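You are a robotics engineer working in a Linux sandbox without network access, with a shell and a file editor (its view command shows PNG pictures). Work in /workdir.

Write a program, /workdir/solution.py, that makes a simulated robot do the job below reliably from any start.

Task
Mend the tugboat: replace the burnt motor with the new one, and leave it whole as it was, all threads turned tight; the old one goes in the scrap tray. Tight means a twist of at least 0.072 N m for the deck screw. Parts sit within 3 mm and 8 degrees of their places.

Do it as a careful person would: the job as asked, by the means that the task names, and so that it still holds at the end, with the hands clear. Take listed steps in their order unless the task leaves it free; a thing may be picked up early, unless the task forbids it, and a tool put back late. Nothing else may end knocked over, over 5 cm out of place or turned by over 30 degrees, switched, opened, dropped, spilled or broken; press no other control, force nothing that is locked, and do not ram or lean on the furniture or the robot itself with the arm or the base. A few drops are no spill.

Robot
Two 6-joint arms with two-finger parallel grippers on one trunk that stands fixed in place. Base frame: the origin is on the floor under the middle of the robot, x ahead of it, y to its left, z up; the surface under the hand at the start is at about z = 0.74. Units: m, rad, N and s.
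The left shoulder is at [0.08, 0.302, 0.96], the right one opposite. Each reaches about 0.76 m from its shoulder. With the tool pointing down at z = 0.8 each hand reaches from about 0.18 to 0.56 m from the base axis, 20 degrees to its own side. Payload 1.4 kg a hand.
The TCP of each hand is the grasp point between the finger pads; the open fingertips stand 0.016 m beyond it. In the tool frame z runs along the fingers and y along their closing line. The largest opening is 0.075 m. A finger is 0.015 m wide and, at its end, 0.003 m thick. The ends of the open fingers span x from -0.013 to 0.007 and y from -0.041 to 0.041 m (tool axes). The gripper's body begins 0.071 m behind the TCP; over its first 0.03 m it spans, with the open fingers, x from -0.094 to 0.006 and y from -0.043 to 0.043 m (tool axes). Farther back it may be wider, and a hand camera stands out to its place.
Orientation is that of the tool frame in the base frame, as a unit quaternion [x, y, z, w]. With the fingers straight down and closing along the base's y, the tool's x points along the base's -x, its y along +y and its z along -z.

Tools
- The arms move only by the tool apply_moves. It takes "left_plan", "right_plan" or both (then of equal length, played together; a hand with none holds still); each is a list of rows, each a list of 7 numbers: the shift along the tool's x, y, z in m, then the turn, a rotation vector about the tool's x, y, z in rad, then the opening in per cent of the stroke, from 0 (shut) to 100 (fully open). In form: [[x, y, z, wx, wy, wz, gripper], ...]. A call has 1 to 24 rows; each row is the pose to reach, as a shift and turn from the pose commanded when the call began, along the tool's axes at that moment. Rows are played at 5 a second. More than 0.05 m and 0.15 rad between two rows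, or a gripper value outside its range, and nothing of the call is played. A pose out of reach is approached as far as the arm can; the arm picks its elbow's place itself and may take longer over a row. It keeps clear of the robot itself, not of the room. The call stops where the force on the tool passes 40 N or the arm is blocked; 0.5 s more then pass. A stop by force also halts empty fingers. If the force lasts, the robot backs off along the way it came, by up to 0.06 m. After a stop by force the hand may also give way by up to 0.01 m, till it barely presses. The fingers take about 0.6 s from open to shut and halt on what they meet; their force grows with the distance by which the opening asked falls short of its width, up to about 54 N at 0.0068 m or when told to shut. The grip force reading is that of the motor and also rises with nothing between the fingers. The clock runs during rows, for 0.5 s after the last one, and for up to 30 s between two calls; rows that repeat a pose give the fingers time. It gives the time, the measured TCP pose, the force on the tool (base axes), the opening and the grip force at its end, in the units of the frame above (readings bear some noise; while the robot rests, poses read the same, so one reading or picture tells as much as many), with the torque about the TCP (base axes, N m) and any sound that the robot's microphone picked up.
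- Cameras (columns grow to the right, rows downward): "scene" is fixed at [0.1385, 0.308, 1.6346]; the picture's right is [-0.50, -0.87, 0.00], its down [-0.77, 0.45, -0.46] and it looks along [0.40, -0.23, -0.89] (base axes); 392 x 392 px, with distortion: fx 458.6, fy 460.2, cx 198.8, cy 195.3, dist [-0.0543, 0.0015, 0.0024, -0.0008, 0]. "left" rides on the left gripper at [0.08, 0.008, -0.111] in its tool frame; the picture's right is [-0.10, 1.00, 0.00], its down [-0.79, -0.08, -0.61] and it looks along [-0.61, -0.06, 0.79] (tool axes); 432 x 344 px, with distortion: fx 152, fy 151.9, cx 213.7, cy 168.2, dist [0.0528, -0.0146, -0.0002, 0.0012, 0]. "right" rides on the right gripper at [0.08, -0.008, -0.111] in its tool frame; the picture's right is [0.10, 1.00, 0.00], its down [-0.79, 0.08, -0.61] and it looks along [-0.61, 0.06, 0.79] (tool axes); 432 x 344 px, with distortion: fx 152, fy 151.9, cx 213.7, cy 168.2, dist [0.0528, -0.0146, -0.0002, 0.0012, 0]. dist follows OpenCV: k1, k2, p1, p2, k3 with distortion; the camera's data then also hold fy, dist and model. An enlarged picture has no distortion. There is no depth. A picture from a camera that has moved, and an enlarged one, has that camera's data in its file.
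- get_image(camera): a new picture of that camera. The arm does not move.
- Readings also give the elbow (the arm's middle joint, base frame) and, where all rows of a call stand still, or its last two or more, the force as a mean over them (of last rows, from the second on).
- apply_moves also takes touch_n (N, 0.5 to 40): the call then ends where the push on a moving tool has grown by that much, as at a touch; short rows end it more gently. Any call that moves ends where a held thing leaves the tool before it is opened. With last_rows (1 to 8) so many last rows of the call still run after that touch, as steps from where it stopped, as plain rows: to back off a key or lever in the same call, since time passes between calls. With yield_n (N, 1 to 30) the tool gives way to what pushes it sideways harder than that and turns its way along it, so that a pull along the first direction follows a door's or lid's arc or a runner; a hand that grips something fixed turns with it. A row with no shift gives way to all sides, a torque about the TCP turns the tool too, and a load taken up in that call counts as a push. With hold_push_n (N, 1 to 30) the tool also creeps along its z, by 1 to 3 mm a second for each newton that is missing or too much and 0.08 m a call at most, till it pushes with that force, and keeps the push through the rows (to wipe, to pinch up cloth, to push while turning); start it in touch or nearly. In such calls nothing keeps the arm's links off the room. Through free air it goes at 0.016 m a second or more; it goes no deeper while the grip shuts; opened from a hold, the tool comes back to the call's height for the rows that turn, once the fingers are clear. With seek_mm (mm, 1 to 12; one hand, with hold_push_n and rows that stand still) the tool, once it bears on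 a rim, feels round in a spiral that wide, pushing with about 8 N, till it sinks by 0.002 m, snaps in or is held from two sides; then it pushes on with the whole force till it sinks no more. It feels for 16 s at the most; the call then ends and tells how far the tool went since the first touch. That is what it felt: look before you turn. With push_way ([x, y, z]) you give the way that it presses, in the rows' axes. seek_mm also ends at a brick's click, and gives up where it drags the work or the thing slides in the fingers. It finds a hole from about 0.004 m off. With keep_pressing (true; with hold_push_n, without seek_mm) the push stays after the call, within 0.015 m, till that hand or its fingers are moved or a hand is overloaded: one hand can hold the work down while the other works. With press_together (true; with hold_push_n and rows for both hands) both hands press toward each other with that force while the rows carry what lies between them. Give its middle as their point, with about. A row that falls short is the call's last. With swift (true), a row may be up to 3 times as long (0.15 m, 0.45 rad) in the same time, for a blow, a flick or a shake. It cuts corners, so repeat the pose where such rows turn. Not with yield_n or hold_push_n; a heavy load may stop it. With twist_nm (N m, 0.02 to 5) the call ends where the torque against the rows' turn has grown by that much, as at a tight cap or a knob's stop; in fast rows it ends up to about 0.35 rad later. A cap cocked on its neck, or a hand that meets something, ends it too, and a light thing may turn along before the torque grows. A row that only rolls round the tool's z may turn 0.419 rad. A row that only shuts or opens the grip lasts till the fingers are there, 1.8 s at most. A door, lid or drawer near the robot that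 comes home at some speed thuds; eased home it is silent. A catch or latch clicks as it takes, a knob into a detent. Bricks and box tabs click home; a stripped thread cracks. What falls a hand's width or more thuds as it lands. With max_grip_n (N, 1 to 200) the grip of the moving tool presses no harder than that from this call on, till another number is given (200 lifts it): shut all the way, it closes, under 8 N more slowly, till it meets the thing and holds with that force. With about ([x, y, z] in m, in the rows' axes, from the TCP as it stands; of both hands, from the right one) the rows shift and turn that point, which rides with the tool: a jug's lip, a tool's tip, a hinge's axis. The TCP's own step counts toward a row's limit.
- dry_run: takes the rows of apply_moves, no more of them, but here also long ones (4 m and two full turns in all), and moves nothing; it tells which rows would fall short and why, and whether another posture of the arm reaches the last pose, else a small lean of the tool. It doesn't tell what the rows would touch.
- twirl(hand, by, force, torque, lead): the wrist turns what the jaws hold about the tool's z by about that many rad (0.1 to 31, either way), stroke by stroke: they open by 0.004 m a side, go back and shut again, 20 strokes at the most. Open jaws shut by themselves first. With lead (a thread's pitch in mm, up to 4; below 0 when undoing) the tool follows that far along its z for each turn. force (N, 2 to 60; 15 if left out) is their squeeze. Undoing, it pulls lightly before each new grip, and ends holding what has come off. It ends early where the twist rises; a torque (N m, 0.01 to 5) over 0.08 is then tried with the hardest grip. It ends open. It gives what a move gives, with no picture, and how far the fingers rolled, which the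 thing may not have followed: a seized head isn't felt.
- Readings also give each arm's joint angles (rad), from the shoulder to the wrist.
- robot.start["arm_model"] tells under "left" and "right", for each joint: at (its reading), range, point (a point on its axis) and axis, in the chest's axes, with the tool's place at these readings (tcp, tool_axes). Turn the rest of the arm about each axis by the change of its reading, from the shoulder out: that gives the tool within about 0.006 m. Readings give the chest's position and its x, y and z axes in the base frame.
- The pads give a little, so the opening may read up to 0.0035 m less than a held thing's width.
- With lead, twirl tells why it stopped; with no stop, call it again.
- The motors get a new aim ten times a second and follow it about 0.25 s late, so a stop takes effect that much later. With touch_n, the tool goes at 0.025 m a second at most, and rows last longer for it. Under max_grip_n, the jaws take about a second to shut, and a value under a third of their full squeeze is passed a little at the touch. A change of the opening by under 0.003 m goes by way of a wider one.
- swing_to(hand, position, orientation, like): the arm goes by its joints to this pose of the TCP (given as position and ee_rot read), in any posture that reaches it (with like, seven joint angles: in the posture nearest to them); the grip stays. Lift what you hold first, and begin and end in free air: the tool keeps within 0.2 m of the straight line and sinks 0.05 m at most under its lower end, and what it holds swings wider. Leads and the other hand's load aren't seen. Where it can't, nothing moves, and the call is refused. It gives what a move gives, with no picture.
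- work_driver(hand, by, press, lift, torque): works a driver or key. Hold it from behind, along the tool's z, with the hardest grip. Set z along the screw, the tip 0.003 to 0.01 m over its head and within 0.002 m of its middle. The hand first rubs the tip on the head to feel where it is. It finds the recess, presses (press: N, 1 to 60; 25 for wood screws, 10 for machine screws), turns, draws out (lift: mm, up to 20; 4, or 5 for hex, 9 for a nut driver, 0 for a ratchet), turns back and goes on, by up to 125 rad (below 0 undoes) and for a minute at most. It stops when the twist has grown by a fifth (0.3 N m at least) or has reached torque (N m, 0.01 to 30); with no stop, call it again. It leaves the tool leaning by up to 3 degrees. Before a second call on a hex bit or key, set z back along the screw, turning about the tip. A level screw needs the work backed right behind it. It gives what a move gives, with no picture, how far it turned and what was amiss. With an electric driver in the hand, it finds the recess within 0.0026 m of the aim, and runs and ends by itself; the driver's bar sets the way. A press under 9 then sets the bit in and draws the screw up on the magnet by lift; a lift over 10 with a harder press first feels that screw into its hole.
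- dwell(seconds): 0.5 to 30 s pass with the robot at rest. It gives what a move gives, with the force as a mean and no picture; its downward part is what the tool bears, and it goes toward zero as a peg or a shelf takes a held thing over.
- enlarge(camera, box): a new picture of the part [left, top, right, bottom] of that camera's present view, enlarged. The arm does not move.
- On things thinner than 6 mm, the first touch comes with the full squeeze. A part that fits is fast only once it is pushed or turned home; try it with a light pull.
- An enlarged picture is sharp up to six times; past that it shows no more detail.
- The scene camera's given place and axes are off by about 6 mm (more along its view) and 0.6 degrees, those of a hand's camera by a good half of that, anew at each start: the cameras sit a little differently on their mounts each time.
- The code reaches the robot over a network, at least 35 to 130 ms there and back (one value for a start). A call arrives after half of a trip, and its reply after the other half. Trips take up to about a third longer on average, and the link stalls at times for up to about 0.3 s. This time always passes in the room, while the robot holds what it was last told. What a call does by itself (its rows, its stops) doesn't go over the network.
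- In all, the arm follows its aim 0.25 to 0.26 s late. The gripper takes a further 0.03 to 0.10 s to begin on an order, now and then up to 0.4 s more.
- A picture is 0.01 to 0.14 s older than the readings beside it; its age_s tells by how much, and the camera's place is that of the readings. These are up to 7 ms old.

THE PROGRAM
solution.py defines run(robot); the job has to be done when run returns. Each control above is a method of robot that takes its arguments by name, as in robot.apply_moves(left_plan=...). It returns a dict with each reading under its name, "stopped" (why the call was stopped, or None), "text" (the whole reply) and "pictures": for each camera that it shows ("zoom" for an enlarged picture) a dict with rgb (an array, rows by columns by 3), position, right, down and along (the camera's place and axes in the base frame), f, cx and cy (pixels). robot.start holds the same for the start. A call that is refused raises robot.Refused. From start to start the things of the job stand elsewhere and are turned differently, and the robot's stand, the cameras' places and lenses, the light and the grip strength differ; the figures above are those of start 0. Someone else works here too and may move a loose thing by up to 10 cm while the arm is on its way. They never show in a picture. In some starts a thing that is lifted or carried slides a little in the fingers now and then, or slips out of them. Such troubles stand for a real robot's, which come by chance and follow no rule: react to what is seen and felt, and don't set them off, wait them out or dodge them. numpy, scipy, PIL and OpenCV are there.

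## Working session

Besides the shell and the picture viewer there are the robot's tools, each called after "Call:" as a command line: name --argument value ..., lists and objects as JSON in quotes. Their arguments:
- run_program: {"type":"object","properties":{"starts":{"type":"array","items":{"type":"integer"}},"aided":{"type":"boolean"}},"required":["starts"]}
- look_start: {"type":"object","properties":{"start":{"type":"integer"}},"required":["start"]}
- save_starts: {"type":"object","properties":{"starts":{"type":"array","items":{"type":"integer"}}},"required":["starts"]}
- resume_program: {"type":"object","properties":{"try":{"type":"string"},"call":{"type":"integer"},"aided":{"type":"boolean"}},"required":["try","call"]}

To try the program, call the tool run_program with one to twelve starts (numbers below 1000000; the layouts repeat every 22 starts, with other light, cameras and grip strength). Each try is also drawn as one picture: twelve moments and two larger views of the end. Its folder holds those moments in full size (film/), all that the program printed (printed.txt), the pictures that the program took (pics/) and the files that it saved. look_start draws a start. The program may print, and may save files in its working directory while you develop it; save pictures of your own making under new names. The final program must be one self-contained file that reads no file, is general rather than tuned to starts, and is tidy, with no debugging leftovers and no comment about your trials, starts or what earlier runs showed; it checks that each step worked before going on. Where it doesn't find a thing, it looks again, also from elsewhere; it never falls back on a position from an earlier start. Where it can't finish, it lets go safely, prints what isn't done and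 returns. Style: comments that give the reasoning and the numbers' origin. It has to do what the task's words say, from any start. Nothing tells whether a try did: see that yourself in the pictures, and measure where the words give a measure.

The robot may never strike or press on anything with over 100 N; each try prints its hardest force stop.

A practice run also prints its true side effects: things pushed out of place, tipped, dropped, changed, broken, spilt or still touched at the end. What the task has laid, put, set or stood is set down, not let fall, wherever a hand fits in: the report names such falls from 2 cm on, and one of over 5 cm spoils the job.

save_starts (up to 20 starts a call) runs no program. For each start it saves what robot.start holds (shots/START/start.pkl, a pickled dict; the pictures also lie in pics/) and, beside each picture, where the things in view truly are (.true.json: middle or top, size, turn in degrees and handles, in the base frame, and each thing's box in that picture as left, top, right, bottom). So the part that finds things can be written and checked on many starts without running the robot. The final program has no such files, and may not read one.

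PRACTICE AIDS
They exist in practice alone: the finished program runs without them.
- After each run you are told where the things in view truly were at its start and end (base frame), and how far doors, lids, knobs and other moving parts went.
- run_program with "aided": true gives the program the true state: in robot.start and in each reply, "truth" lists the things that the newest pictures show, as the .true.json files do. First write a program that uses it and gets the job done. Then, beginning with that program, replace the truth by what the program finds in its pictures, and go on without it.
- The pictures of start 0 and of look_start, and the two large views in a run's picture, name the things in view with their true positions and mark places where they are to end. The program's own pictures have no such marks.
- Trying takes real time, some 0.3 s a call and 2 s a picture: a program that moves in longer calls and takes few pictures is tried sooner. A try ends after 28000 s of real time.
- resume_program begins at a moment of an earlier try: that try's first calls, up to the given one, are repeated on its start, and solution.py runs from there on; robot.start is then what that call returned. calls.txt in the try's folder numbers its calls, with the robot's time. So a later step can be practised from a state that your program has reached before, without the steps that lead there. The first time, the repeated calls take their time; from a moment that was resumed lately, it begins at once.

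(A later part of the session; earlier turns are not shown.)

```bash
for k in range(22):
    st=pickle.load(open(f'/workdir/shots/{k}/start.pkl','rb')); print(k,st['chest position'],st['left_position'],st['right_position'],st['left_finger_gap'],[(n,p['rgb'].shape[:2],round(p['f'])) for n,p in st['pictures'].items()])
E
```

```text
{'stopped': None, 'clock': 0.0, 'left_position': [0.2609, 0.4588, 1.0024], 'left_ee_rot': [-0.004, 1.0, 0.005, -0.001], 'left_force': [0.9, 1.2, 1.1], 'left_torque': [0.0, -0.01, -0.03], 'left_finger_gap': 0.075, 'left_finger_force': 0.1, 'left_joint angles': [-0.571, 0.073, 0.0, 1.66, 1.403, 1.581, -0.562], 'left_elbow': [0.093, 0.321, 1.2229], 'right_position': [0.316, -0.1078, 0.9657], 'right_ee_rot': [-0.004, 1.0, 0.005, 0.0], 'right_force': [0.8, -0.1, -0.3], 'right_torque': [0.02, 0.0, -0.06], 'right_finger_gap': 0.075, 'right_finger_force': 0.0, 'right_joint angles': [0.567, 0.319, 0.0, 1.51, 1.306, 1.562, 0.557], 'right_elbow': [0.1471, -0.2447, 1.211], 'chest position': [-0.0001, 0.0001, 0.9599], 'chest axes': [[1.0, 0.0, 0.0], [0.0, 1.0, 0.0], [0.0, 0.0, 1.0]]}
{'position': array([0.1804, 0.4653, 1.114 ]), 'right': array([0.0879, 0.996 , 0.0092]), 'down': array([ 0.79  , -0.0754,  0.6085]), 'along': array([ 0.6067, -0.0462, -0.7935]), 'f': 152.0, 'cx': 213.7, 'cy': 168.2, 'fy': 151.9, 'dist': array([ 0.0528, -0.0146, -0.0002,  0.0012,  0.    ]), 'model': 'radial', 'age_s': 0.026, 'rgb': (344, 432, 3)}
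{'at': [0.56706, 0.31957, 0.0, 1.50971, 1.3062, 1.56224, 0.55763], 'range': [[-2.58309, 3.01942], [-1.53589, 2.05949], [0.0, 0.0], [0.03491, 3.05433], [-1.53589, 1.53589], [0.03491, 3.10669], [-2.05949, 2.05949]], 'point': [[0.06, -0.3, -0.0409], [0.0769, -0.2892, 0.0], [0.0769, -0.2892, 0.0], [0.1468, -0.2447, 0.2506], [0.3595, -0.1092, 0.246], [0.3932, -0.0878, 0.1723], [0.3599, -0.1086, 0.1367]], 'axis': [[0.0, 0.0, 1.0], [-0.5371, 0.8435, 0.0], [0.0, 0.0, 0.0], [-0.5371, 0.8435, 0.0], [-0.5371, 0.8435, 0.0], [-0.8435, -0.5371, -0.0061], [0.0005, 0.0105, -0.9999]], 'slides': [False, False, False, False, False, False, False], 'tcp': [0.316, -0.1077, 0.0057], 'tool_axes': [[-1.0, -0.0094, -0.0006], [-0.0094, 0.9999, 0.0105], [0.0005, 0.0105, -0.9999]]}
0 [0.0, 0.0001, 0.96] [0.3299, 0.3282, 0.965] [0.273, -0.0029, 0.9661] 0.0749 [('scene', (392, 392), 459), ('right', (344, 432), 152), ('left', (344, 432), 152)]
1 [-0.0003, -0.0001, 0.9599] [0.3056, 0.2526, 1.0252] [0.2675, -0.0543, 0.9655] 0.075 [('scene', (392, 392), 387), ('right', (344, 432), 152), ('left', (344, 432), 152)]
2 [0.0001, 0.0, 0.9603] [0.297, 0.1519, 1.0138] [0.3136, -0.1188, 0.9652] 0.0749 [('scene', (392, 392), 492), ('right', (344, 432), 152), ('left', (344, 432), 152)]
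3 [-0.0001, 0.0001, 0.9599] [0.2609, 0.4588, 1.0024] [0.316, -0.1078, 0.9657] 0.075 [('scene', (392, 392), 434), ('right', (344, 432), 152), ('left', (344, 432), 152)]
4 [0.0001, 0.0001, 0.9601] [0.2262, 0.4954, 1.0022] [0.262, -0.0821, 0.988] 0.075 [('scene', (392, 392), 480), ('right', (344, 432), 152), ('left', (344, 432), 152)]
5 [0.0001, 0.0, 0.96] [0.288, 0.2733, 1.0343] [0.273, -0.0062, 0.9895] 0.0749 [('scene', (392, 392), 355), ('right', (344, 432), 152), ('left', (344, 432), 152)]
6 [0.0001, -0.0, 0.9599] [0.2923, 0.2663, 0.9648] [0.2708, -0.0494, 0.9646] 0.0749 [('scene', (392, 392), 410), ('right', (344, 432), 152), ('left', (344, 432), 152)]
7 [0.0001, -0.0001, 0.9601] [0.3015, 0.1444, 0.9652] [0.2612, -0.0806, 1.0167] 0.075 [('scene', (392, 392), 455), ('right', (344, 432), 152), ('left', (344, 432), 152)]
8 [-0.0001, 0.0, 0.9599] [0.3181, 0.3104, 0.9873] [0.2673, -0.0549, 0.9658] 0.075 [('scene', (392, 392), 430), ('right', (344, 432), 152), ('left', (344, 432), 152)]
9 [0.0001, -0.0, 0.96] [0.3143, 0.2954, 1.0149] [0.2702, -0.0373, 0.9654] 0.075 [('scene', (392, 392), 437), ('right', (344, 432), 152), ('left', (344, 432), 152)]
10 [-0.0001, 0.0, 0.96] [0.2437, 0.4782, 0.9637] [0.3105, -0.1276, 0.965] 0.075 [('scene', (392, 392), 444), ('right', (344, 432), 152), ('left', (344, 432), 152)]
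11 [-0.0001, -0.0001, 0.9602] [0.3133, 0.2444, 0.9651] [0.2676, -0.0606, 0.965] 0.0751 [('scene', (392, 392), 492), ('right', (344, 432), 152), ('left', (344, 432), 152)]
12 [-0.0, -0.0, 0.9601] [0.3279, 0.2221, 0.9874] [0.2704, -0.0382, 0.9656] 0.075 [('scene', (392, 392), 478), ('right', (344, 432), 152), ('left', (344, 432), 152)]
13 [0.0, -0.0001, 0.96] [0.3144, 0.1123, 0.9656] [0.3466, -0.1888, 0.9658] 0.0749 [('scene', (392, 392), 444), ('right', (344, 432), 152), ('left', (344, 432), 152)]
14 [0.0, -0.0001, 0.9599] [0.3624, 0.247, 0.9652] [0.2711, -0.0427, 1.0049] 0.0751 [('scene', (392, 392), 441), ('right', (344, 432), 152), ('left', (344, 432), 152)]
15 [-0.0, 0.0002, 0.96] [0.2939, 0.2676, 0.9929] [0.2725, -0.0327, 0.9652] 0.0752 [('scene', (392, 392), 492), ('right', (344, 432), 152), ('left', (344, 432), 152)]
16 [-0.0001, -0.0002, 0.9601] [0.2991, 0.2612, 0.9647] [0.2704, -0.0458, 0.9654] 0.075 [('scene', (392, 392), 492), ('right', (344, 432), 152), ('left', (344, 432), 152)]
17 [-0.0001, -0.0001, 0.9599] [0.3261, 0.2236, 1.0116] [0.3209, -0.0976, 0.9654] 0.0751 [('scene', (392, 392), 437), ('right', (344, 432), 152), ('left', (344, 432), 152)]
18 [-0.0, 0.0, 0.96] [0.3337, 0.2876, 0.9652] [0.2716, -0.0254, 0.9659] 0.0751 [('scene', (392, 392), 352), ('right', (344, 432), 152), ('left', (344, 432), 152)]
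19 [-0.0, 0.0001, 0.9601] [0.2966, 0.264, 1.031] [0.2718, -0.0411, 0.9651] 0.075 [('scene', (392, 392), 417), ('right', (344, 432), 152), ('left', (344, 432), 152)]
20 [-0.0001, 0.0001, 0.96] [0.299, 0.1483, 1.0158] [0.3107, -0.1215, 1.0038] 0.075 [('scene', (392, 392), 450), ('right', (344, 432), 152), ('left', (344, 432), 152)]
21 [-0.0, 0.0001, 0.9601] [0.3379, 0.2549, 0.9651] [0.272, -0.0189, 0.966] 0.0751 [('scene', (392, 392), 492), ('right', (344, 432), 152), ('left', (344, 432), 152)]
```

```bash
cd /workdir; ls; ls dev dev/src runs; wc -l dev/src/*; cat dev/src/a_geometry.py dev/src/b_shapes.py
```

```text
dev
pics
runs
shots
solution.py
start0
dev:
__pycache__
a.png
fin.pkl
hand.py
lib.py
m0.png
m1.png
models.py
mont.py
reach.py
shape.py
src
t.py
tools.py
vis.py

dev/src:
a_geometry.py
b_shapes.py
c_vision.py
d_arm.py

runs:
003_start6
004_start6
005_start0
006_start6
007_start0
007_start15
007_start8
008_start0
009_start0
010_start0
011_start0
012_start0
013_start0
014_start0
015_start0
016_start0
017_start0
018_start0
018_start6
019_start0
019_start6
020_start0
021_start0
  106 dev/src/a_geometry.py
  156 dev/src/b_shapes.py
  195 dev/src/c_vision.py
  247 dev/src/d_arm.py
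  704 total
"""Replace the burnt motor of the toy tugboat.

The left hand does the work and the right one holds the hull down while snap fits are pulled. The screwdriver stays
where it is: upright it would need the hand some 0.2 m above the boat, where the arm does not reach that far, and the
screw heads stand proud enough for the fingers. The loosened screws stay in their holes and travel with the deck.

Lengths are in mm. Places are given in the stand's frame: origin on the table under the middle of the boat, y towards
the stern, z up. The joint readings are several mm and degrees off, so each hand keeps measuring its true pose by
fitting the edges of the stand and the boat in its own pictures. The parts' sizes were measured in such pictures.
"""
from itertools import product

import cv2
import numpy as np
from scipy.interpolate import CubicSpline
from scipy.optimize import least_squares
from scipy.spatial import ConvexHull
from scipy.spatial.transform import Rotation


class Failed(Exception):
    """A step could not be done; the text says what is wrong."""


# ---------------------------------------------------------------------------------------------------------- geometry

UP = np.array([0., 0., 1.])
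TIP = np.array([0., 0., 15.5])  # middle of the fingertips' ends, in the tool frame


def unit(v):
    return v / (np.linalg.norm(v, axis=-1, keepdims=True) + 1e-12)


def rot(v):
    return cv2.Rodrigues(np.asarray(v, float))[0]


def rotvec(R):
    return Rotation.from_matrix(R[:3, :3]).as_rotvec()


def pose(p=(0, 0, 0), R=np.eye(3)):
    T = np.eye(4)
    T[:3, :3], T[:3, 3] = R, p
    return T


def level(x=0., y=0., z=0., yaw=0.):
    """Pose of an upright thing; yaw in degrees."""
    return pose((x, y, z), rot(UP * np.radians(yaw)))


def heading(T):
    """Yaw of an upright thing, in degrees."""
    return np.degrees(np.arctan2(T[1, 0], T[0, 0]))


def inv(T):
    return pose(-T[:3, :3].T @ T[:3, 3], T[:3, :3].T)


def apply(T, points):
    return np.asarray(points, float) @ T[:3, :3].T + T[:3, 3]


def raised(T, dz):
    return level(z=dz) @ T


def difference(A, B):
    """Shift and turn that take pose A to pose B, in the axes that both are given in."""
    return np.r_[B[:3, 3] - A[:3, 3], rotvec(B[:3, :3] @ A[:3, :3].T)]


def nudged(T, change):
    return pose(T[:3, 3] + change[:3], rot(change[3:]) @ T[:3, :3])


def between(A, B, step, turn=0.1):
    """Poses on the straight way from A (left out) to B, at most step mm and turn rad apart."""
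    change = difference(A, B)
    n = int(np.ceil(max(1e-6, np.linalg.norm(change[:3]) / step, np.linalg.norm(change[3:]) / turn)))
    return [nudged(A, change * k / n) for k in range(1, n + 1)]


def down(yaw=0., pitch=0., roll=0.):
    """Tool axes with the fingers down, in degrees. At yaw 0 they close along y and the camera is on the robot's side.

    Pitch leans the hand towards its camera and keeps the pads upright; roll leans it along the closing line.
    """
    yaw, pitch, roll = np.radians([yaw, pitch, roll])
    return rot(UP * yaw) @ np.diag([-1., 1., -1.]) @ rot([0, -pitch, 0]) @ rot([roll, 0, 0])


def tool_at(place, R, point=TIP):
    """The tool pose with axes R that puts a point of the tool at this place."""
    return pose(np.asarray(place, float) - R @ point, R)


def miss(A, B):
    """How far apart two poses are, in mm and degrees."""
    change = difference(A, B)
    return np.linalg.norm(change[:3]), np.degrees(np.linalg.norm(change[3:]))


# ------------------------------------------------------------------------------------------------ shapes of the parts
# An edge point is a row of 12 numbers: its place, the direction along the edge, the direction out of the part, and
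# weights on red, green and blue whose sum drops from the part to what lies beside it.

WOOD, METAL, WHITE, GREY_ON_RED = (1, -.3, 0), (-.5, -.5, 1), (0, 0, 1), (-1, .5, .5)
BLUE, YELLOW, DARK, GREY_ON_GREEN = (-1, -.3, .8), (.5, .7, -1), (-.4, -.6, -.2), (1.2, -1.6, .9)


def edge(places, along, out, colour):
    return np.hstack([np.broadcast_to(np.asarray(a, float), np.shape(places)) for a in (places, along, out, colour)])


def loop(corners, step):
    """Evenly spaced points round a closed polygon, and the direction of the side that each lies on."""
    sides = np.roll(corners, -1, 0) - corners
    ends = np.cumsum(np.linalg.norm(sides, axis=1))
    n = max(8, int(ends[-1] / step))
    s = (np.arange(n) + .5) / n * ends[-1]
    k = np.searchsorted(ends, s)
    along = unit(sides[k])
    return corners[k] + sides[k] - along * (ends[k] - s)[:, None], along


def contour(corners, colour, step=3., inward=False):
    """Edge round a level polygon, given anticlockwise."""
    places, along = loop(corners, step)
    return edge(places, along, np.cross(along, UP) * (-1 if inward else 1), colour)


def circle(x, y, z, radius, n=24):
    a = np.arange(n) * 2 * np.pi / n
    return np.c_[x + radius * np.cos(a), y + radius * np.sin(a), np.full(n, z)]


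def oblong(half_x, half_y, z):
    return np.array([[half_x, -half_y, z], [half_x, half_y, z], [-half_x, half_y, z], [-half_x, -half_y, z]], float)


def box(xs, ys, zs):
    return np.array(list(product(xs, ys, zs)), float)


def post(x, y, radius, bottom, top):
    return np.r_[circle(x, y, bottom, radius), circle(x, y, top, radius)]


def gunwale(z, offset=0.):
    """The boat's outline seen from above: the middle of its 2.4 mm wide rim, moved outward by offset."""
    y = [-88, -84.5, -75.5, -65.5, -55, -48, -40, -30, 0, 30, 55, 65.5, 70.5, 75.5, 80.5, 84.5, 86.5, 88]
    x = [0, 5.1, 11.6, 17.8, 23.5, 26, 27.6, 28.5, 29.1, 29.1, 28.8, 27.9, 26.7, 24, 19.1, 13.6, 9.1, 0]
    knots = np.c_[x + [-a for a in x[-2::-1]], y + y[-2::-1]]
    s = np.r_[0, np.cumsum(np.linalg.norm(np.diff(knots, axis=0), axis=1))]
    spline = CubicSpline(s, knots, bc_type='periodic')
    s = np.linspace(0, s[-1], 96, endpoint=False)
    return np.c_[spline(s) + offset * unit(spline(s, 1))[:, ::-1] * [1, -1], np.full(len(s), z)]


class Solid:
    """A convex piece of a part. It hides what is behind it; given a colour, its silhouette counts as an edge."""

    def __init__(self, corners, colour=None, step=1.5):
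        hull = ConvexHull(corners)
        self.corners, self.planes = corners[hull.vertices], np.unique(hull.equations.round(3), axis=0)
        self.colour, self.step = colour, step

    def crossing(self, points, eye, grow):
        """Where the lines from the points (0) to the eye (1) enter the solid, and whether they meet it at all."""
        slope = (eye - points) @ self.planes[:, :3].T + 1e-9
        s = (grow - points @ self.planes[:, :3].T - self.planes[:, 3]) / slope
        enter = np.where(slope < 0, s, -np.inf).max(1)
        return enter, enter < np.where(slope > 0, s, np.inf).min(1)

    def silhouette(self, eye):
        rays = self.corners - eye
        axes = np.linalg.svd(rays.mean(0)[None])[2]
        picture = 1000 * rays @ axes[1:].T / (rays @ axes[:1].T)
        places, along = loop(self.corners[cv2.convexHull(picture.astype('f4'), returnPoints=False)[:, 0]], self.step)
        out = unit(np.cross(along, places - eye))
        out *= np.sign(((places - self.corners.mean(0)) * out).sum(1))[:, None]
        return edge(places, along, out, self.colour)


class Shape:
    def __init__(self, edges=(), solids=()):
        self.fixed, self.solids = np.vstack([np.zeros((0, 12)), *edges]), list(solids)
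        self.corners = np.vstack([self.fixed[:, :3]] + [s.corners for s in self.solids])

    def edges(self, eye):
        found = [self.fixed]
        for solid in self.solids:
            if solid.colour:
                e = solid.silhouette(eye)
                for other in self.solids:  # where two pieces of one colour overlap, no edge shows
                    if other is not solid and other.colour == solid.colour:
                        e = e[~other.crossing(e[:, :3] + .8 * e[:, 6:9], eye, 0)[1]]
                found.append(e)
        return np.vstack(found)

    def hides(self, points, eye, grow):
        hidden = np.zeros(len(points), bool)
        for solid in self.solids:
            enter, met = solid.crossing(points, eye, grow)
            hidden |= met & (enter > 0) & (enter < 1)
        return hidden


def motor_shape(can, ends):
    """Origin in the middle of the body, shaft along y: a 20 mm can with flats 15 mm apart, a cap and a coupling."""
    def along_y(section, *ys):
        return np.vstack([np.c_[section[:, 0], np.full(len(section), y), section[:, 1]] for y in ys])
    section = np.clip(circle(0, 0, 0, 10), -10, [10, 7.5, 0]).clip([-10, -7.5, 0])
    return Shape(solids=[Solid(along_y(section, -13, -9), ends), Solid(along_y(section, -13, 13), can),
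                         Solid(along_y(circle(0, 0, 0, 2.5), 16, 24), ends, 1.)])


def hand_shape(gap):
    """The fingers, gap apart, and the gripper's body, in the tool frame."""
    def line(a, b, out, n, start, end):
        return edge(a + np.linspace(start, end, n)[:, None] * (b - a), unit(b - a), out, DARK)
    edges, solids = [], [Solid(box((-94, 8), (-gap / 2 - 32, gap / 2 + 32), (-110, -48)))]
    for side in (1, -1):
        back, front = (np.array(p) * [1, side, 1] + [0, side * gap / 2, 0] for p in (
            [[6, 2.8, 15.5], [6, 7.6, -11.3], [6, 12.8, -24], [6, 30, -50]],
            [[6, 0, 15.5], [-6.4, 0, 15.5], [-26.9, .5, -9], [-70, 0, -50], [6, 0, -50]]))
        edges += [line(back[0], back[1], (0, side, 0), 14, .1, .9), line(back[1], back[2], (0, side, 0), 14, .1, 1),
                  line(front[0], back[0], UP, 4, .3, .6), line(front[0], front[1], (0, -side, 0), 8, .25, .85),
                  line(front[1], front[2], (0, -side, 0), 14, .15, 1)]
        solids.append(Solid(np.r_[back[[0, 1, 3]], front]))
    return Shape(edges, solids)


SCREWS = {'aft': (9, 70), 'fore': (-5, -35)}
FUNNEL = (0, 22)
STAND = Shape([contour(oblong(42, 116, 8), WOOD, 4)]
              + [contour(circle(x, y, 8.5, 3.4), METAL, 1.7) for x, y in product((-34, 34), (-109, 109))])
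HULL_BODY = Solid(np.r_[gunwale(48, 1.2)[::3], gunwale(8)[::3] * [.9, .87, 1]])
CLOSED_HULL = Shape(solids=[HULL_BODY])
OPEN_HULL = Shape([contour(gunwale(48, -1.2), GREY_ON_RED, 4, inward=True)]
                  + [contour(circle(x, y, 48, 5.4), (0, 1, -.5), 2) for x, y in SCREWS.values()],
                  [HULL_BODY, Solid(post(0, -12, 2.5, 48, 63))])
# The other parts have their origins on their undersides; HOME says where these lie in the hull.
DECK = Shape([contour(gunwale(12, 1.2), WHITE, 5), contour(gunwale(12, -1.2), WHITE, 5, inward=True)],
             [Solid(np.r_[gunwale(4, 1.2)[::3], gunwale(7, 1.2)[::3]]), Solid(post(*FUNNEL, 10, 7, 34)),
              Solid(post(*FUNNEL, 10, 34, 42), (-1, 0, 0), 2)])
WHEELHOUSE = Shape(solids=[Solid(box((-20, 20), (-27, 27), (31.5, 33)), BLUE, 2.5),
                           Solid(box((-18, 18), (-25, 25), (0, 31)))])
CLIP = Shape(solids=[Solid(box(xs, (-5, 5), zs), YELLOW)
                     for xs, zs in (((-13, 13), (15.5, 18)), ((-13, -11), (0, 16)), ((11, 13), (0, 16)))])
NEW_MOTOR, BURNT_MOTOR = motor_shape(GREY_ON_GREEN, WHITE), motor_shape((-1, -.6, 0), None)
TRAY = Shape(solids=[Solid(np.r_[oblong(60, 44, 25), oblong(54, 50, 25), oblong(50, 40, 0)], DARK, 4)])
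SHAPES = {'deck': DECK, 'wheelhouse': WHEELHOUSE, 'clip': CLIP, 'new motor': NEW_MOTOR, 'burnt motor': BURNT_MOTOR,
          'scrap tray': TRAY}
HOME = {'deck': level(0, 0, 44), 'wheelhouse': level(0, -22, 51), 'clip': level(0, 30, 24),
        'new motor': level(0, 28, 31.5), 'burnt motor': level(0, 28, 31.5)}
```

```bash
cd /workdir; cat dev/src/c_vision.py
```

```text
# ------------------------------------------------------------------------------------------------------------ vision

class Body:
    """A shape at a pose, with how far (3 x mm, 3 x rad, in its own axes) a fit may expect it to be from there."""

    def __init__(self, shape, T, spread=0., riders=()):
        self.shape, self.T, self.expected = shape, T.copy(), T.copy()
        self.spread = np.maximum(np.broadcast_to(spread, 6), 1e-6)
        self.riders = [(shape, np.eye(4)), *riders]  # further shapes that are fixed to this one
        self.seen = self.matched = 0

    def edges(self, eye):
        found = []
        for shape, T in self.riders:
            e = shape.edges(apply(inv(self.T @ T), eye))
            found.append(np.c_[apply(T, e[:, :3]), e[:, 3:6] @ T[:3, :3].T, e[:, 6:9] @ T[:3, :3].T, e[:, 9:]])
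        return np.vstack(found)

    def hides(self, points, eye, grow):
        back = [(shape, inv(self.T @ T)) for shape, T in self.riders]
        return np.any([shape.hides(apply(T, points), apply(T, eye), grow) for shape, T in back], axis=0)

    @property
    def share(self):
        """The share of its edge points in view that the last fit laid on colour steps."""
        return self.matched / max(self.seen, 20)


class View:
    """An undistorted picture, its camera's pose, and the bodies that may hide parts of what is fitted in it."""

    def __init__(self, picture, camera, screens=()):
        self.rgb, self.f, self.centre = picture['rgb'], picture['f'], np.array([picture['cx'], picture['cy']])
        self.smooth = cv2.GaussianBlur(self.rgb.astype('f4'), (0, 0), .8)
        self.camera, self.screens = camera.copy(), list(screens)

    def pixels(self, points):
        c = apply(inv(self.camera), points)
        return self.centre + self.f * c[..., :2] / np.maximum(c[..., 2:], 1)

    def rays(self, pixels):
        return unit(np.insert((np.asarray(pixels, float) - self.centre) / self.f, 2, 1, -1) @ self.camera[:3, :3].T)

    def on_level(self, pixels, z):
        rays = self.rays(pixels)
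        return self.camera[:3, 3] + rays * (z - self.camera[2, 3]) / rays[..., 2:]

    def shows(self, points, bodies=(), grow=-.7):
        u = self.pixels(points)
        shown = (u > 2).all(1) & (u < np.array(self.rgb.shape[1::-1]) - 3).all(1)
        for body in (*bodies, *self.screens):
            shown[shown] = ~body.hides(points[shown], self.camera[:3, 3], grow if body in bodies else max(grow, 1.))
        return shown

    def sample(self, pixels):
        return cv2.remap(self.smooth, pixels.astype('f4'), None, cv2.INTER_LINEAR, borderMode=cv2.BORDER_REPLICATE)

    def steps(self, body, bodies, span):
        """A body's visible edge points, their pixels and normals, and the colour step up to span px either side."""
        e = body.edges(self.camera[:3, 3])
        e = e[self.shows(apply(body.T, e[:, :3]), bodies)]
        u, along, out = (self.pixels(apply(body.T, e[:, :3] + .1 * d)) for d in (0, e[:, 3:6], e[:, 6:9]))
        along = unit(along - u)
        normal = along[:, ::-1] * [-1, 1]
        normal *= np.where((normal * (out - u)).sum(1) < 0, -1, 1)[:, None]
        if not len(e):
            return e[:, :3], u, normal, np.zeros((0, 2 * span + 1))
        across = u[:, None] + np.arange(-span - 2, span + 3)[:, None] * normal[:, None]
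        profile = np.mean([self.sample(across + a * along[:, None]) for a in (-1, 0, 1)], axis=0)
        f = (profile * e[:, None, 9:]).sum(2)
        step = (f[:, :-4] + 2 * f[:, 1:-3] - 2 * f[:, 3:-1] - f[:, 4:]) / 3
        return e[:, :3], u, normal, step / (60 + .5 * np.percentile(profile.max(2), 75, axis=1)[:, None])

    def matches(self, body, bodies, span):
        """For each edge point the pixel of the nearest clear colour step, and a weight (0 if there is none)."""
        points, u, normal, step = self.steps(body, bodies, span + 1)
        s, mid, i = np.arange(-span, span + 1), step[:, 1:-1], np.arange(len(u))
        peaks = (mid >= step[:, :-2]) & (mid > step[:, 2:]) & (mid > .05)  # weaker steps are grain or soft shadows
        merit = np.where(peaks, np.sqrt(np.abs(mid)) * np.exp(-.5 * (s / (.8 * span)) ** 2), 0)
        k = merit.argmax(1)
        a, b, c = step[i, k], step[i, k + 1], step[i, k + 2]
        offset = s[k] + np.clip(.5 * (a - c) / np.minimum(a - 2 * b + c, -1e-9), -.5, .5)
        return points, u + normal * offset[:, None], normal, np.where(merit[i, k] > 0, np.clip(b / .15, 0, 1), 0)

    def slide(self, bodies, reach, turns=(0,), zooms=(0,)):
        """Slide, turn and scale the bodies' edges over the picture to where most lie on colour steps.

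        Returns the score, the edge points, their best pixels and the scale.
        """
        span = int(1.5 * reach + 10)
        found = [self.steps(body, bodies, span) for body in bodies]
        points = np.vstack([apply(body.T, f[0]) for body, f in zip(bodies, found)])
        u, normal, step = (np.vstack([f[k] for f in found]) for k in (1, 2, 3))
        best = (0, points, u, 1)
        if len(u) < 10:
            return best
        step = cv2.GaussianBlur(cv2.dilate(step.clip(0, .2).astype('f4'), np.ones((1, 3), 'u1')), (7, 1), 1.5)
        grid = np.arange(-reach, reach + .1, max(2, reach / 14))
        shifts, arm = np.array(list(product(grid, grid))), u - u.mean(0)
        for turn, zoom in product(turns, zooms):
            moved = zoom * arm + np.radians(turn) * arm[:, ::-1] * [-1, 1]
            k = np.round(shifts @ normal.T + (moved * normal).sum(1)).astype(int) + span
            score = step[np.arange(len(u)), k.clip(0, 2 * span)].mean(1)
            if score.max() > best[0]:
                best = (score.max(), points, u + moved + shifts[score.argmax()], 1 + zoom)
        return best

    def swing_camera(self, bodies, reach, **search):
        """Rough alignment that puts the error down to the camera."""
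        score, points, pixels, scale = self.slide(bodies, reach, **search)
        if score:
            self.camera[:3, 3] += (self.camera[:3, 3] - points.mean(0)) * (1 / scale - 1)
            turn = Rotation.align_vectors(unit(points - self.camera[:3, 3]), self.rays(pixels))[0]
            self.camera[:3, :3] = turn.as_matrix() @ self.camera[:3, :3]

    def place_body(self, body, reach, yaws=(0,)):
        """Rough alignment that moves a body over the table, by up to reach mm, and turns it by one of the yaws."""
        start, best = body.T, (0, body.T)
        reach = min(70, reach * self.f / np.linalg.norm(start[:3, 3] - self.camera[:3, 3]))
        for yaw in yaws:
            body.T = start @ level(yaw=yaw)
            score, points, pixels, _ = self.slide([body], reach)
            if score > best[0]:
                best = (score, pose((self.on_level(pixels, points[:, 2:]) - points).mean(0)) @ body.T)
        body.T = body.expected = best[1]

    def fit(self, bodies, prior=None, pivot=None, expected=None, spans=(8, 5, 3, 2, 2)):
        """Move the bodies and the camera until the edges lie on the picture's colour steps (robust Gauss-Newton).

        The camera is taken to be off from the expected pose by a shift of the pivot and a turn about it, with the
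        covariance prior; without one it is held. Returns that shift and turn, and their covariance after the fit.
        """
        prior = np.eye(6) * 1e-12 if prior is None else prior
        expected = self.camera if expected is None else expected
        mount = pose(expected[:3, 3] if pivot is None else pivot)
        lever = inv(mount) @ expected
        change = difference(mount, self.camera @ inv(lever))
        scale = np.concatenate([np.sqrt(np.diag(prior))] + [body.spread for body in bodies])
        stiffness = np.diag(1 / scale ** 2)
        stiffness[:6, :6] = np.linalg.inv(prior)
        for span in spans:
            found = [self.matches(body, bodies, span) for body in bodies]
            for tolerance in np.maximum(1.2, span * np.array([1, .7, .5, .4])):
                offsets = [difference(np.eye(4), inv(body.expected) @ body.T) for body in bodies]
                H, pull = stiffness.copy(), -stiffness @ np.concatenate([change] + offsets)
                for k, (body, (local, goal, normal, weight)) in enumerate(zip(bodies, found), 1):
                    points = apply(body.T, local)
                    c = apply(inv(self.camera), points)
                    error = ((goal - self.pixels(points)) * normal).sum(1)
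                    slope = np.c_[normal, -(normal * c[:, :2]).sum(1) / c[:, 2]] * self.f / c[:, 2:]
                    slope = slope @ self.camera[:3, :3].T
                    own = slope @ body.T[:3, :3]
                    J = np.zeros((len(points), len(scale)))
                    J[:, :6] = -np.c_[slope, np.cross(points - mount[:3, 3] - change[:3], slope)]
                    J[:, 6 * k:6 * k + 6] = np.c_[own, np.cross(local, own)]
                    # Neighbouring points err alike, so each counts as good to 2 px only.
                    w = weight * np.clip(1 - (error / tolerance) ** 2, 0, 1) ** 2 / 2 ** 2
                    H += J.T @ (J * w[:, None])
                    pull += J.T @ (w * error)
                    body.seen, body.matched = len(points), int(((weight > 0) & (np.abs(error) < 1.5)).sum())
                covariance = np.linalg.inv(H * np.outer(scale, scale)) * np.outer(scale, scale)
                move = (covariance @ pull).reshape(-1, 6)
                change = change + move[0]
                self.camera = nudged(mount, change) @ lever
                for body, m in zip(bodies, move[1:]):
                    body.T = body.T @ nudged(np.eye(4), m)
        return change, covariance[:6, :6]


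def camera_pose(picture):
    u, _, vt = np.linalg.svd(np.c_[picture['right'], picture['down'], picture['along']])
    return pose(1000 * np.array(picture['position']), u @ vt)


class Lens:
    def __init__(self, link, name):
        picture = link.robot.start['pictures'][name]
        self.link, self.name, self.pose = link, name, camera_pose(picture)
        self.f, self.centre = picture['f'], np.array([picture['cx'], picture['cy']])
        self.size = np.array(picture['rgb'].shape[1::-1], float)

    def shoot(self, camera, points=None, margin=0., screens=()):
        """An enlarged picture that just holds the points and margin mm round them (without points: all there is)."""
        half, middle = self.size / 2, self.size / 2
        if points is not None:
            c = apply(inv(camera), np.atleast_2d(points))
            depth = np.maximum(c[:, 2:], 30)
            u, pad = self.centre + self.f * c[:, :2] / depth, self.f * margin / depth
            low, high = (u - pad).min(0).clip(0, self.size), (u + pad).max(0).clip(0, self.size)
            half = half * np.clip(((high - low) / self.size).max(), 1 / 6, 1)  # sharp up to six times
            middle = np.clip((low + high) / 2, half, self.size - half)
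        reply = self.link.call('enlarge', camera=self.name, box=np.r_[middle - half, middle + half].tolist())
        return View(reply['pictures']['zoom'], camera, screens)
```

```bash
cd /workdir; cat dev/src/d_arm.py
```

```text
# -------------------------------------------------------------------------------------------------------------- arms

class Link:
    """The robot, its newest readings, and the stand's pose in its base frame."""

    def __init__(self, robot):
        self.robot, self.reading = robot, robot.start
        self.stand = level(z=740)  # the table's height, until the stand is found

    def call(self, name, **arguments):
        reply = getattr(self.robot, name)(**arguments)
        if 'left_position' in reply:
            self.reading = reply
        return reply


class Chain:
    """An arm's kinematics in the base frame. Of the seven joints listed, the third is a dummy."""
    USED = [0, 1, 3, 4, 5, 6]

    def __init__(self, model, chest):
        self.zero, self.range = np.array(model['at'])[self.USED], np.array(model['range'])[self.USED]
        self.range[2, 0] = .3  # short of a straight elbow, where the arm could not move in and out
        self.points = apply(chest, 1000 * np.array(model['point'])[self.USED])
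        self.axes = unit(np.array(model['axis'])[self.USED]) @ chest[:3, :3].T
        axes = Rotation.from_matrix(np.array(model['tool_axes']).T).as_matrix()
        self.tool = chest @ pose(1000 * np.array(model['tcp']), axes)

    def forward(self, q):
        """The tool's pose and its change per radian of each joint."""
        R, p, points, axes = np.eye(3), np.zeros(3), [], []
        for point, axis, angle in zip(self.points, self.axes, q - self.zero):
            points.append(R @ point + p)
            axes.append(R @ axis)
            R = R @ rot(axis * angle)
            p = points[-1] - R @ point
        T = pose(p, R) @ self.tool
        return T, np.r_[np.cross(axes, T[:3, 3] - points).T, np.transpose(axes)]

    def solve(self, T, q=None):
        """Joint angles for a tool pose, or None if the arm is too short."""
        if q is None:  # elbow up, the shoulder turned to the wrist, and the last joint making up the yaw
            wrist = apply(T, (-44, 0, -170)) - self.points[0]
            swing = -np.arctan2(wrist[1], wrist[0])
            q = np.array([swing, .7, 1.3, 1, 1.57, np.radians(heading(T @ np.diag([-1, 1, -1, 1]))) + swing])
        weight = np.array([.005, .005, .005, 1, 1, 1])
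        for _ in range(20):
            F, J = self.forward(q)
            error, J = difference(F, T) * weight, J * weight[:, None]
            if np.abs(error).max() < 3e-4:
                return q
            step = np.linalg.solve(J.T @ J + 2e-4 * np.eye(6), J.T @ error)
            q = q + step * min(1, .6 / np.abs(step).max())
            q[2] = max(q[2], .25)
        return None

    def margin(self, q):
        """How far the nearest joint is from its end, in rad."""
        return -1. if q is None else min((q - self.range[:, 0]).min(), (self.range[:, 1] - q).min())


class Arm:
    """One arm with its camera. It takes true tool poses in the stand's frame and makes up for the arm's errors."""
    # Friction keeps each joint this far behind its command (rad), measured on slow moves in free air.
    LAG = np.array([2, 6, 4.5, 10, 11, 11]) * 1e-3
    # What the readings may be off by: the stand's pose (3 x mm, 3 x rad), each joint's zero, and the play of each
    # joint, which changes sides with its motion (rad).
    DOUBT = np.r_[10, 10, 6, .003, .003, .02, .012, .012, .015, .025, .025, .03, .003, .002, .002, .003, .003, .005]
    DRIFT = np.array([2, 1.5, 1.5, 2, 2.5, 3]) * 1e-3  # what that leaves unexplained from one look to the next

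    def __init__(self, link, name):
        self.link, self.name, self.lens = link, name, Lens(link, name)
        start = link.robot.start
        axes = Rotation.from_matrix(np.array(start['chest axes']).T).as_matrix()
        self.chain = Chain(start['arm_model'][name], pose(1000 * np.array(start['chest position']), axes))
        self.eye = inv(self.read) @ self.lens.pose
        self.errors, self.doubt, self.looked_at = np.zeros(18), np.diag(self.DOUBT ** 2), self.q
        self.command, self.planned, self.sides, self.lost = self.read, self.q, np.zeros(6), False
        self.aim, self.opening = self.true, 75.
        self.load = None  # name of the part in the hand, and its pose in the tool frame

    def value(self, key):
        return self.link.reading[f'{self.name}_{key}']

    @property
    def read(self):
        return pose(1000 * np.array(self.value('position')), Rotation.from_quat(self.value('ee_rot')).as_matrix())

    @property
    def q(self):
        return np.array(self.value('joint angles'))[Chain.USED]

    @property
    def gap(self):
        return 1000 * self.value('finger_gap')

    @property
    def true(self):
        return inv(self.link.stand) @ nudged(self.read, self.effect(self.q) @ self.errors)

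    def effect(self, q):
        """How each of the errors shifts and turns the tool, in the base frame."""
        T, J = self.chain.forward(q)
        shift = np.eye(6)
        shift[:3, 3:] = np.cross(np.eye(3), T[:3, 3] - self.link.stand[:3, 3]).T
        return np.c_[shift, J, J * self.sides]

    def joints(self, T, q=None):
        """The joint readings at which the tool is truly at T (None if it can't be), and the pose read there."""
        T = read = self.link.stand @ T
        near = self.q if q is None else q
        for _ in range(1 if q is not None else 2):
            read = nudged(T, -self.effect(near) @ self.errors)
            q = self.chain.solve(read, q)
            if q is None:
                break
            near = q
        return q, read

    def margin(self, *poses):
        """The least joint margin over these poses; none where the wrist would come close to the robot's trunk."""
        worst = 9.
        for T in poses:
            wrist = apply(self.link.stand @ T, (-44, 0, -200))
            worst = min(worst, self.chain.margin(self.joints(T)[0]) if wrist[0] > 170 else -1)
            if worst < 0:
                break
        return worst

    def pose_at(self, q):
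        return inv(self.link.stand) @ nudged(self.chain.forward(q)[0], self.effect(q) @ self.errors)

    def follow(self, poses, free=True, lead=.8, shake=(), **options):
        """Move through the poses, one a row, then stay at the last with the joints offset by the rows of shake.

        Each joint is commanded ahead by lead times its lag. A free move ends in the air, so what it misses by tells
        how far the robot's command is from the one kept here. Returns the replies' texts.
        """
        commands = []
        for T in poses:
            q, read = self.joints(T, self.planned)
            if self.chain.margin(q) < 0:
                raise Failed(f'the {self.name} arm does not reach')
            self.sides = np.clip(self.sides + 4 * (q - self.planned) / self.LAG, -1, 1)
            self.planned, self.aim, J = q, T, self.chain.forward(q)[1]
            commands.append(nudged(read, J @ (lead * self.sides * self.LAG)))
        commands += [nudged(read, J @ offset) for offset in shake]
        rows = []
        for command in commands:  # a row may step 50 mm and 0.15 rad
            rows += between(rows[-1] if rows else self.command, command, 48, .145)
        text = ''
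        for k in range(0, len(rows), 24):
            steps = [inv(self.command) @ T for T in rows[k:k + 24]]
            plan = [[*(T[:3, 3] / 1000).tolist(), *rotvec(T).tolist(), self.opening / .75] for T in steps]
            reply = self.link.call('apply_moves', **{self.name + '_plan': plan}, **options)
            text += reply['text'] + '\n'
            if reply['stopped'] or 'out of reach' in reply['text']:
                self.command, self.planned, self.aim, self.lost = self.read, self.q, self.true, True
                return text + 'cut short'
            self.command = rows[k:k + 24][-1]
        if free:
            trust = .9 if self.lost else .6 if len(shake) else .2
            self.command, self.lost = nudged(self.command, trust * difference(read, self.read)), False
        return text

    def move(self, T, step=20., **options):
        return self.follow(between(self.aim, T, step) + [T], **options)

    def settle(self, T, tolerance=.8, point=TIP):
        """Come to rest at T in free air. A dying shake just wider than the joints' lag frees them from friction."""
        shake = [self.LAG * [1, 1, -1, 1, 1, 1] * size for size in np.repeat([2.2, -1.9, 1.5, -1.1, 0], 3)]
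        for _ in range(4):
            self.follow(between(self.aim, T, 15), shake=shake)
            self.sides = np.array([-.5, -.5, .5, -.5, -.5, -.5])  # the last swing leaves the play on this side
            error = np.linalg.norm((apply(self.true, point) - apply(T, point))[:2])
            if error < tolerance:
                break
        if error > 3:
            raise Failed(f'the {self.name} hand does not come to rest where it should')

    def jaws(self, opening, force=None):
        """Set the opening in mm. The command stays as it is, so the hand goes on pressing if it was."""
        self.opening = float(opening)
        plan = [[0, 0, 0, 0, 0, 0, self.opening / .75]] * (6 if force else 3)
        limit = {'max_grip_n': force} if force else {}
        return self.link.call('apply_moves', **{self.name + '_plan': plan}, **limit)['text']

    def screens(self):
        """The hand and its load, as things that stand in the way of a camera."""
        load = [(SHAPES[self.load[0]], self.load[1])] if self.load else []
        return [Body(hand_shape(self.gap), self.true, riders=load)]

    def shoot(self, points=None, margin=0., screens=()):
        return self.lens.shoot(self.true @ self.eye, points, margin, [*self.screens(), *screens])

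    def calibrate(self):
        """Find where the camera really sits on the hand, from how it sees the fingers at two openings."""
        shots = []
        for opening in (25, 75):
            self.jaws(opening, 200)
            fingers = Body(Shape([hand_shape((self.gap + opening) / 2).fixed]), np.eye(4))
            shots.append((self.lens.shoot(self.eye, box((-25, 6), (-50, 50), (-24, 16)), 4), fingers))
        view, fingers = shots[0]
        view.swing_camera([fingers], 16)
        # The camera's tilt is known better than its place, so the shift found is put down to the place.
        place = TIP + self.eye[:3, :3] @ view.camera[:3, :3].T @ (view.camera[:3, 3] - TIP)
        change = np.r_[place - self.eye[:3, 3], 0, 0, 0]

        def misfit(change):
            errors = [change / [2, 2, 2, .004, .004, .004]]
            for (view, _), (points, goal, normal, weight) in zip(shots, found):
                view.camera = nudged(self.eye, change)
                errors.append(((goal - view.pixels(points)) * normal).sum(1)[weight > 0])
            return np.concatenate(errors)
        for span in (8, 4, 3):
            for view, _ in shots:
                view.camera = nudged(self.eye, change)
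            found = [view.matches(fingers, [], span) for view, fingers in shots]
            change = least_squares(misfit, change, loss='cauchy', f_scale=.6, x_scale=[1, 1, 1] + [1e-3] * 3).x
        self.eye = nudged(self.eye, change)

    def learn(self, view, bodies):
        """Fit a view of this hand's camera and update the errors by it (a Kalman step). False if it fits badly."""
        q, doubt = self.q, self.doubt.copy()
        doubt[6:12, 6:12] += np.diag(self.DRIFT ** 2 + (.008 * (q - self.looked_at)) ** 2)
        H = np.kron(np.eye(2), self.link.stand[:3, :3].T) @ self.effect(q)
        prior, expected, starts = H @ doubt @ H.T, self.true @ self.eye, [body.T for body in bodies]
        unsure = np.sqrt(np.trace(prior[:3, :3])) > 6
        for wide in ((True,) if unsure else (False, True)):
            view.camera = expected.copy()
            for body, T in zip(bodies, starts):
                body.T = T
            if wide:
                view.swing_camera(bodies, min(60, .16 * view.f), turns=range(-6, 7, 2), zooms=np.linspace(-.08, .08, 5))
            else:
                view.swing_camera(bodies, 10)
            change, left = view.fit(bodies, prior, self.true[:3, 3], expected)
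            if sum(b.matched for b in bodies) > max(40, .55 * sum(b.seen for b in bodies)):
                gain = doubt @ H.T @ np.linalg.inv(prior)
                self.errors = self.errors + gain @ change
                self.doubt, self.looked_at = doubt - gain @ (prior - left) @ gain.T, q
                self.aim = self.aim @ inv(expected @ inv(self.eye)) @ self.true
                return True
        view.camera = expected
        return False
```

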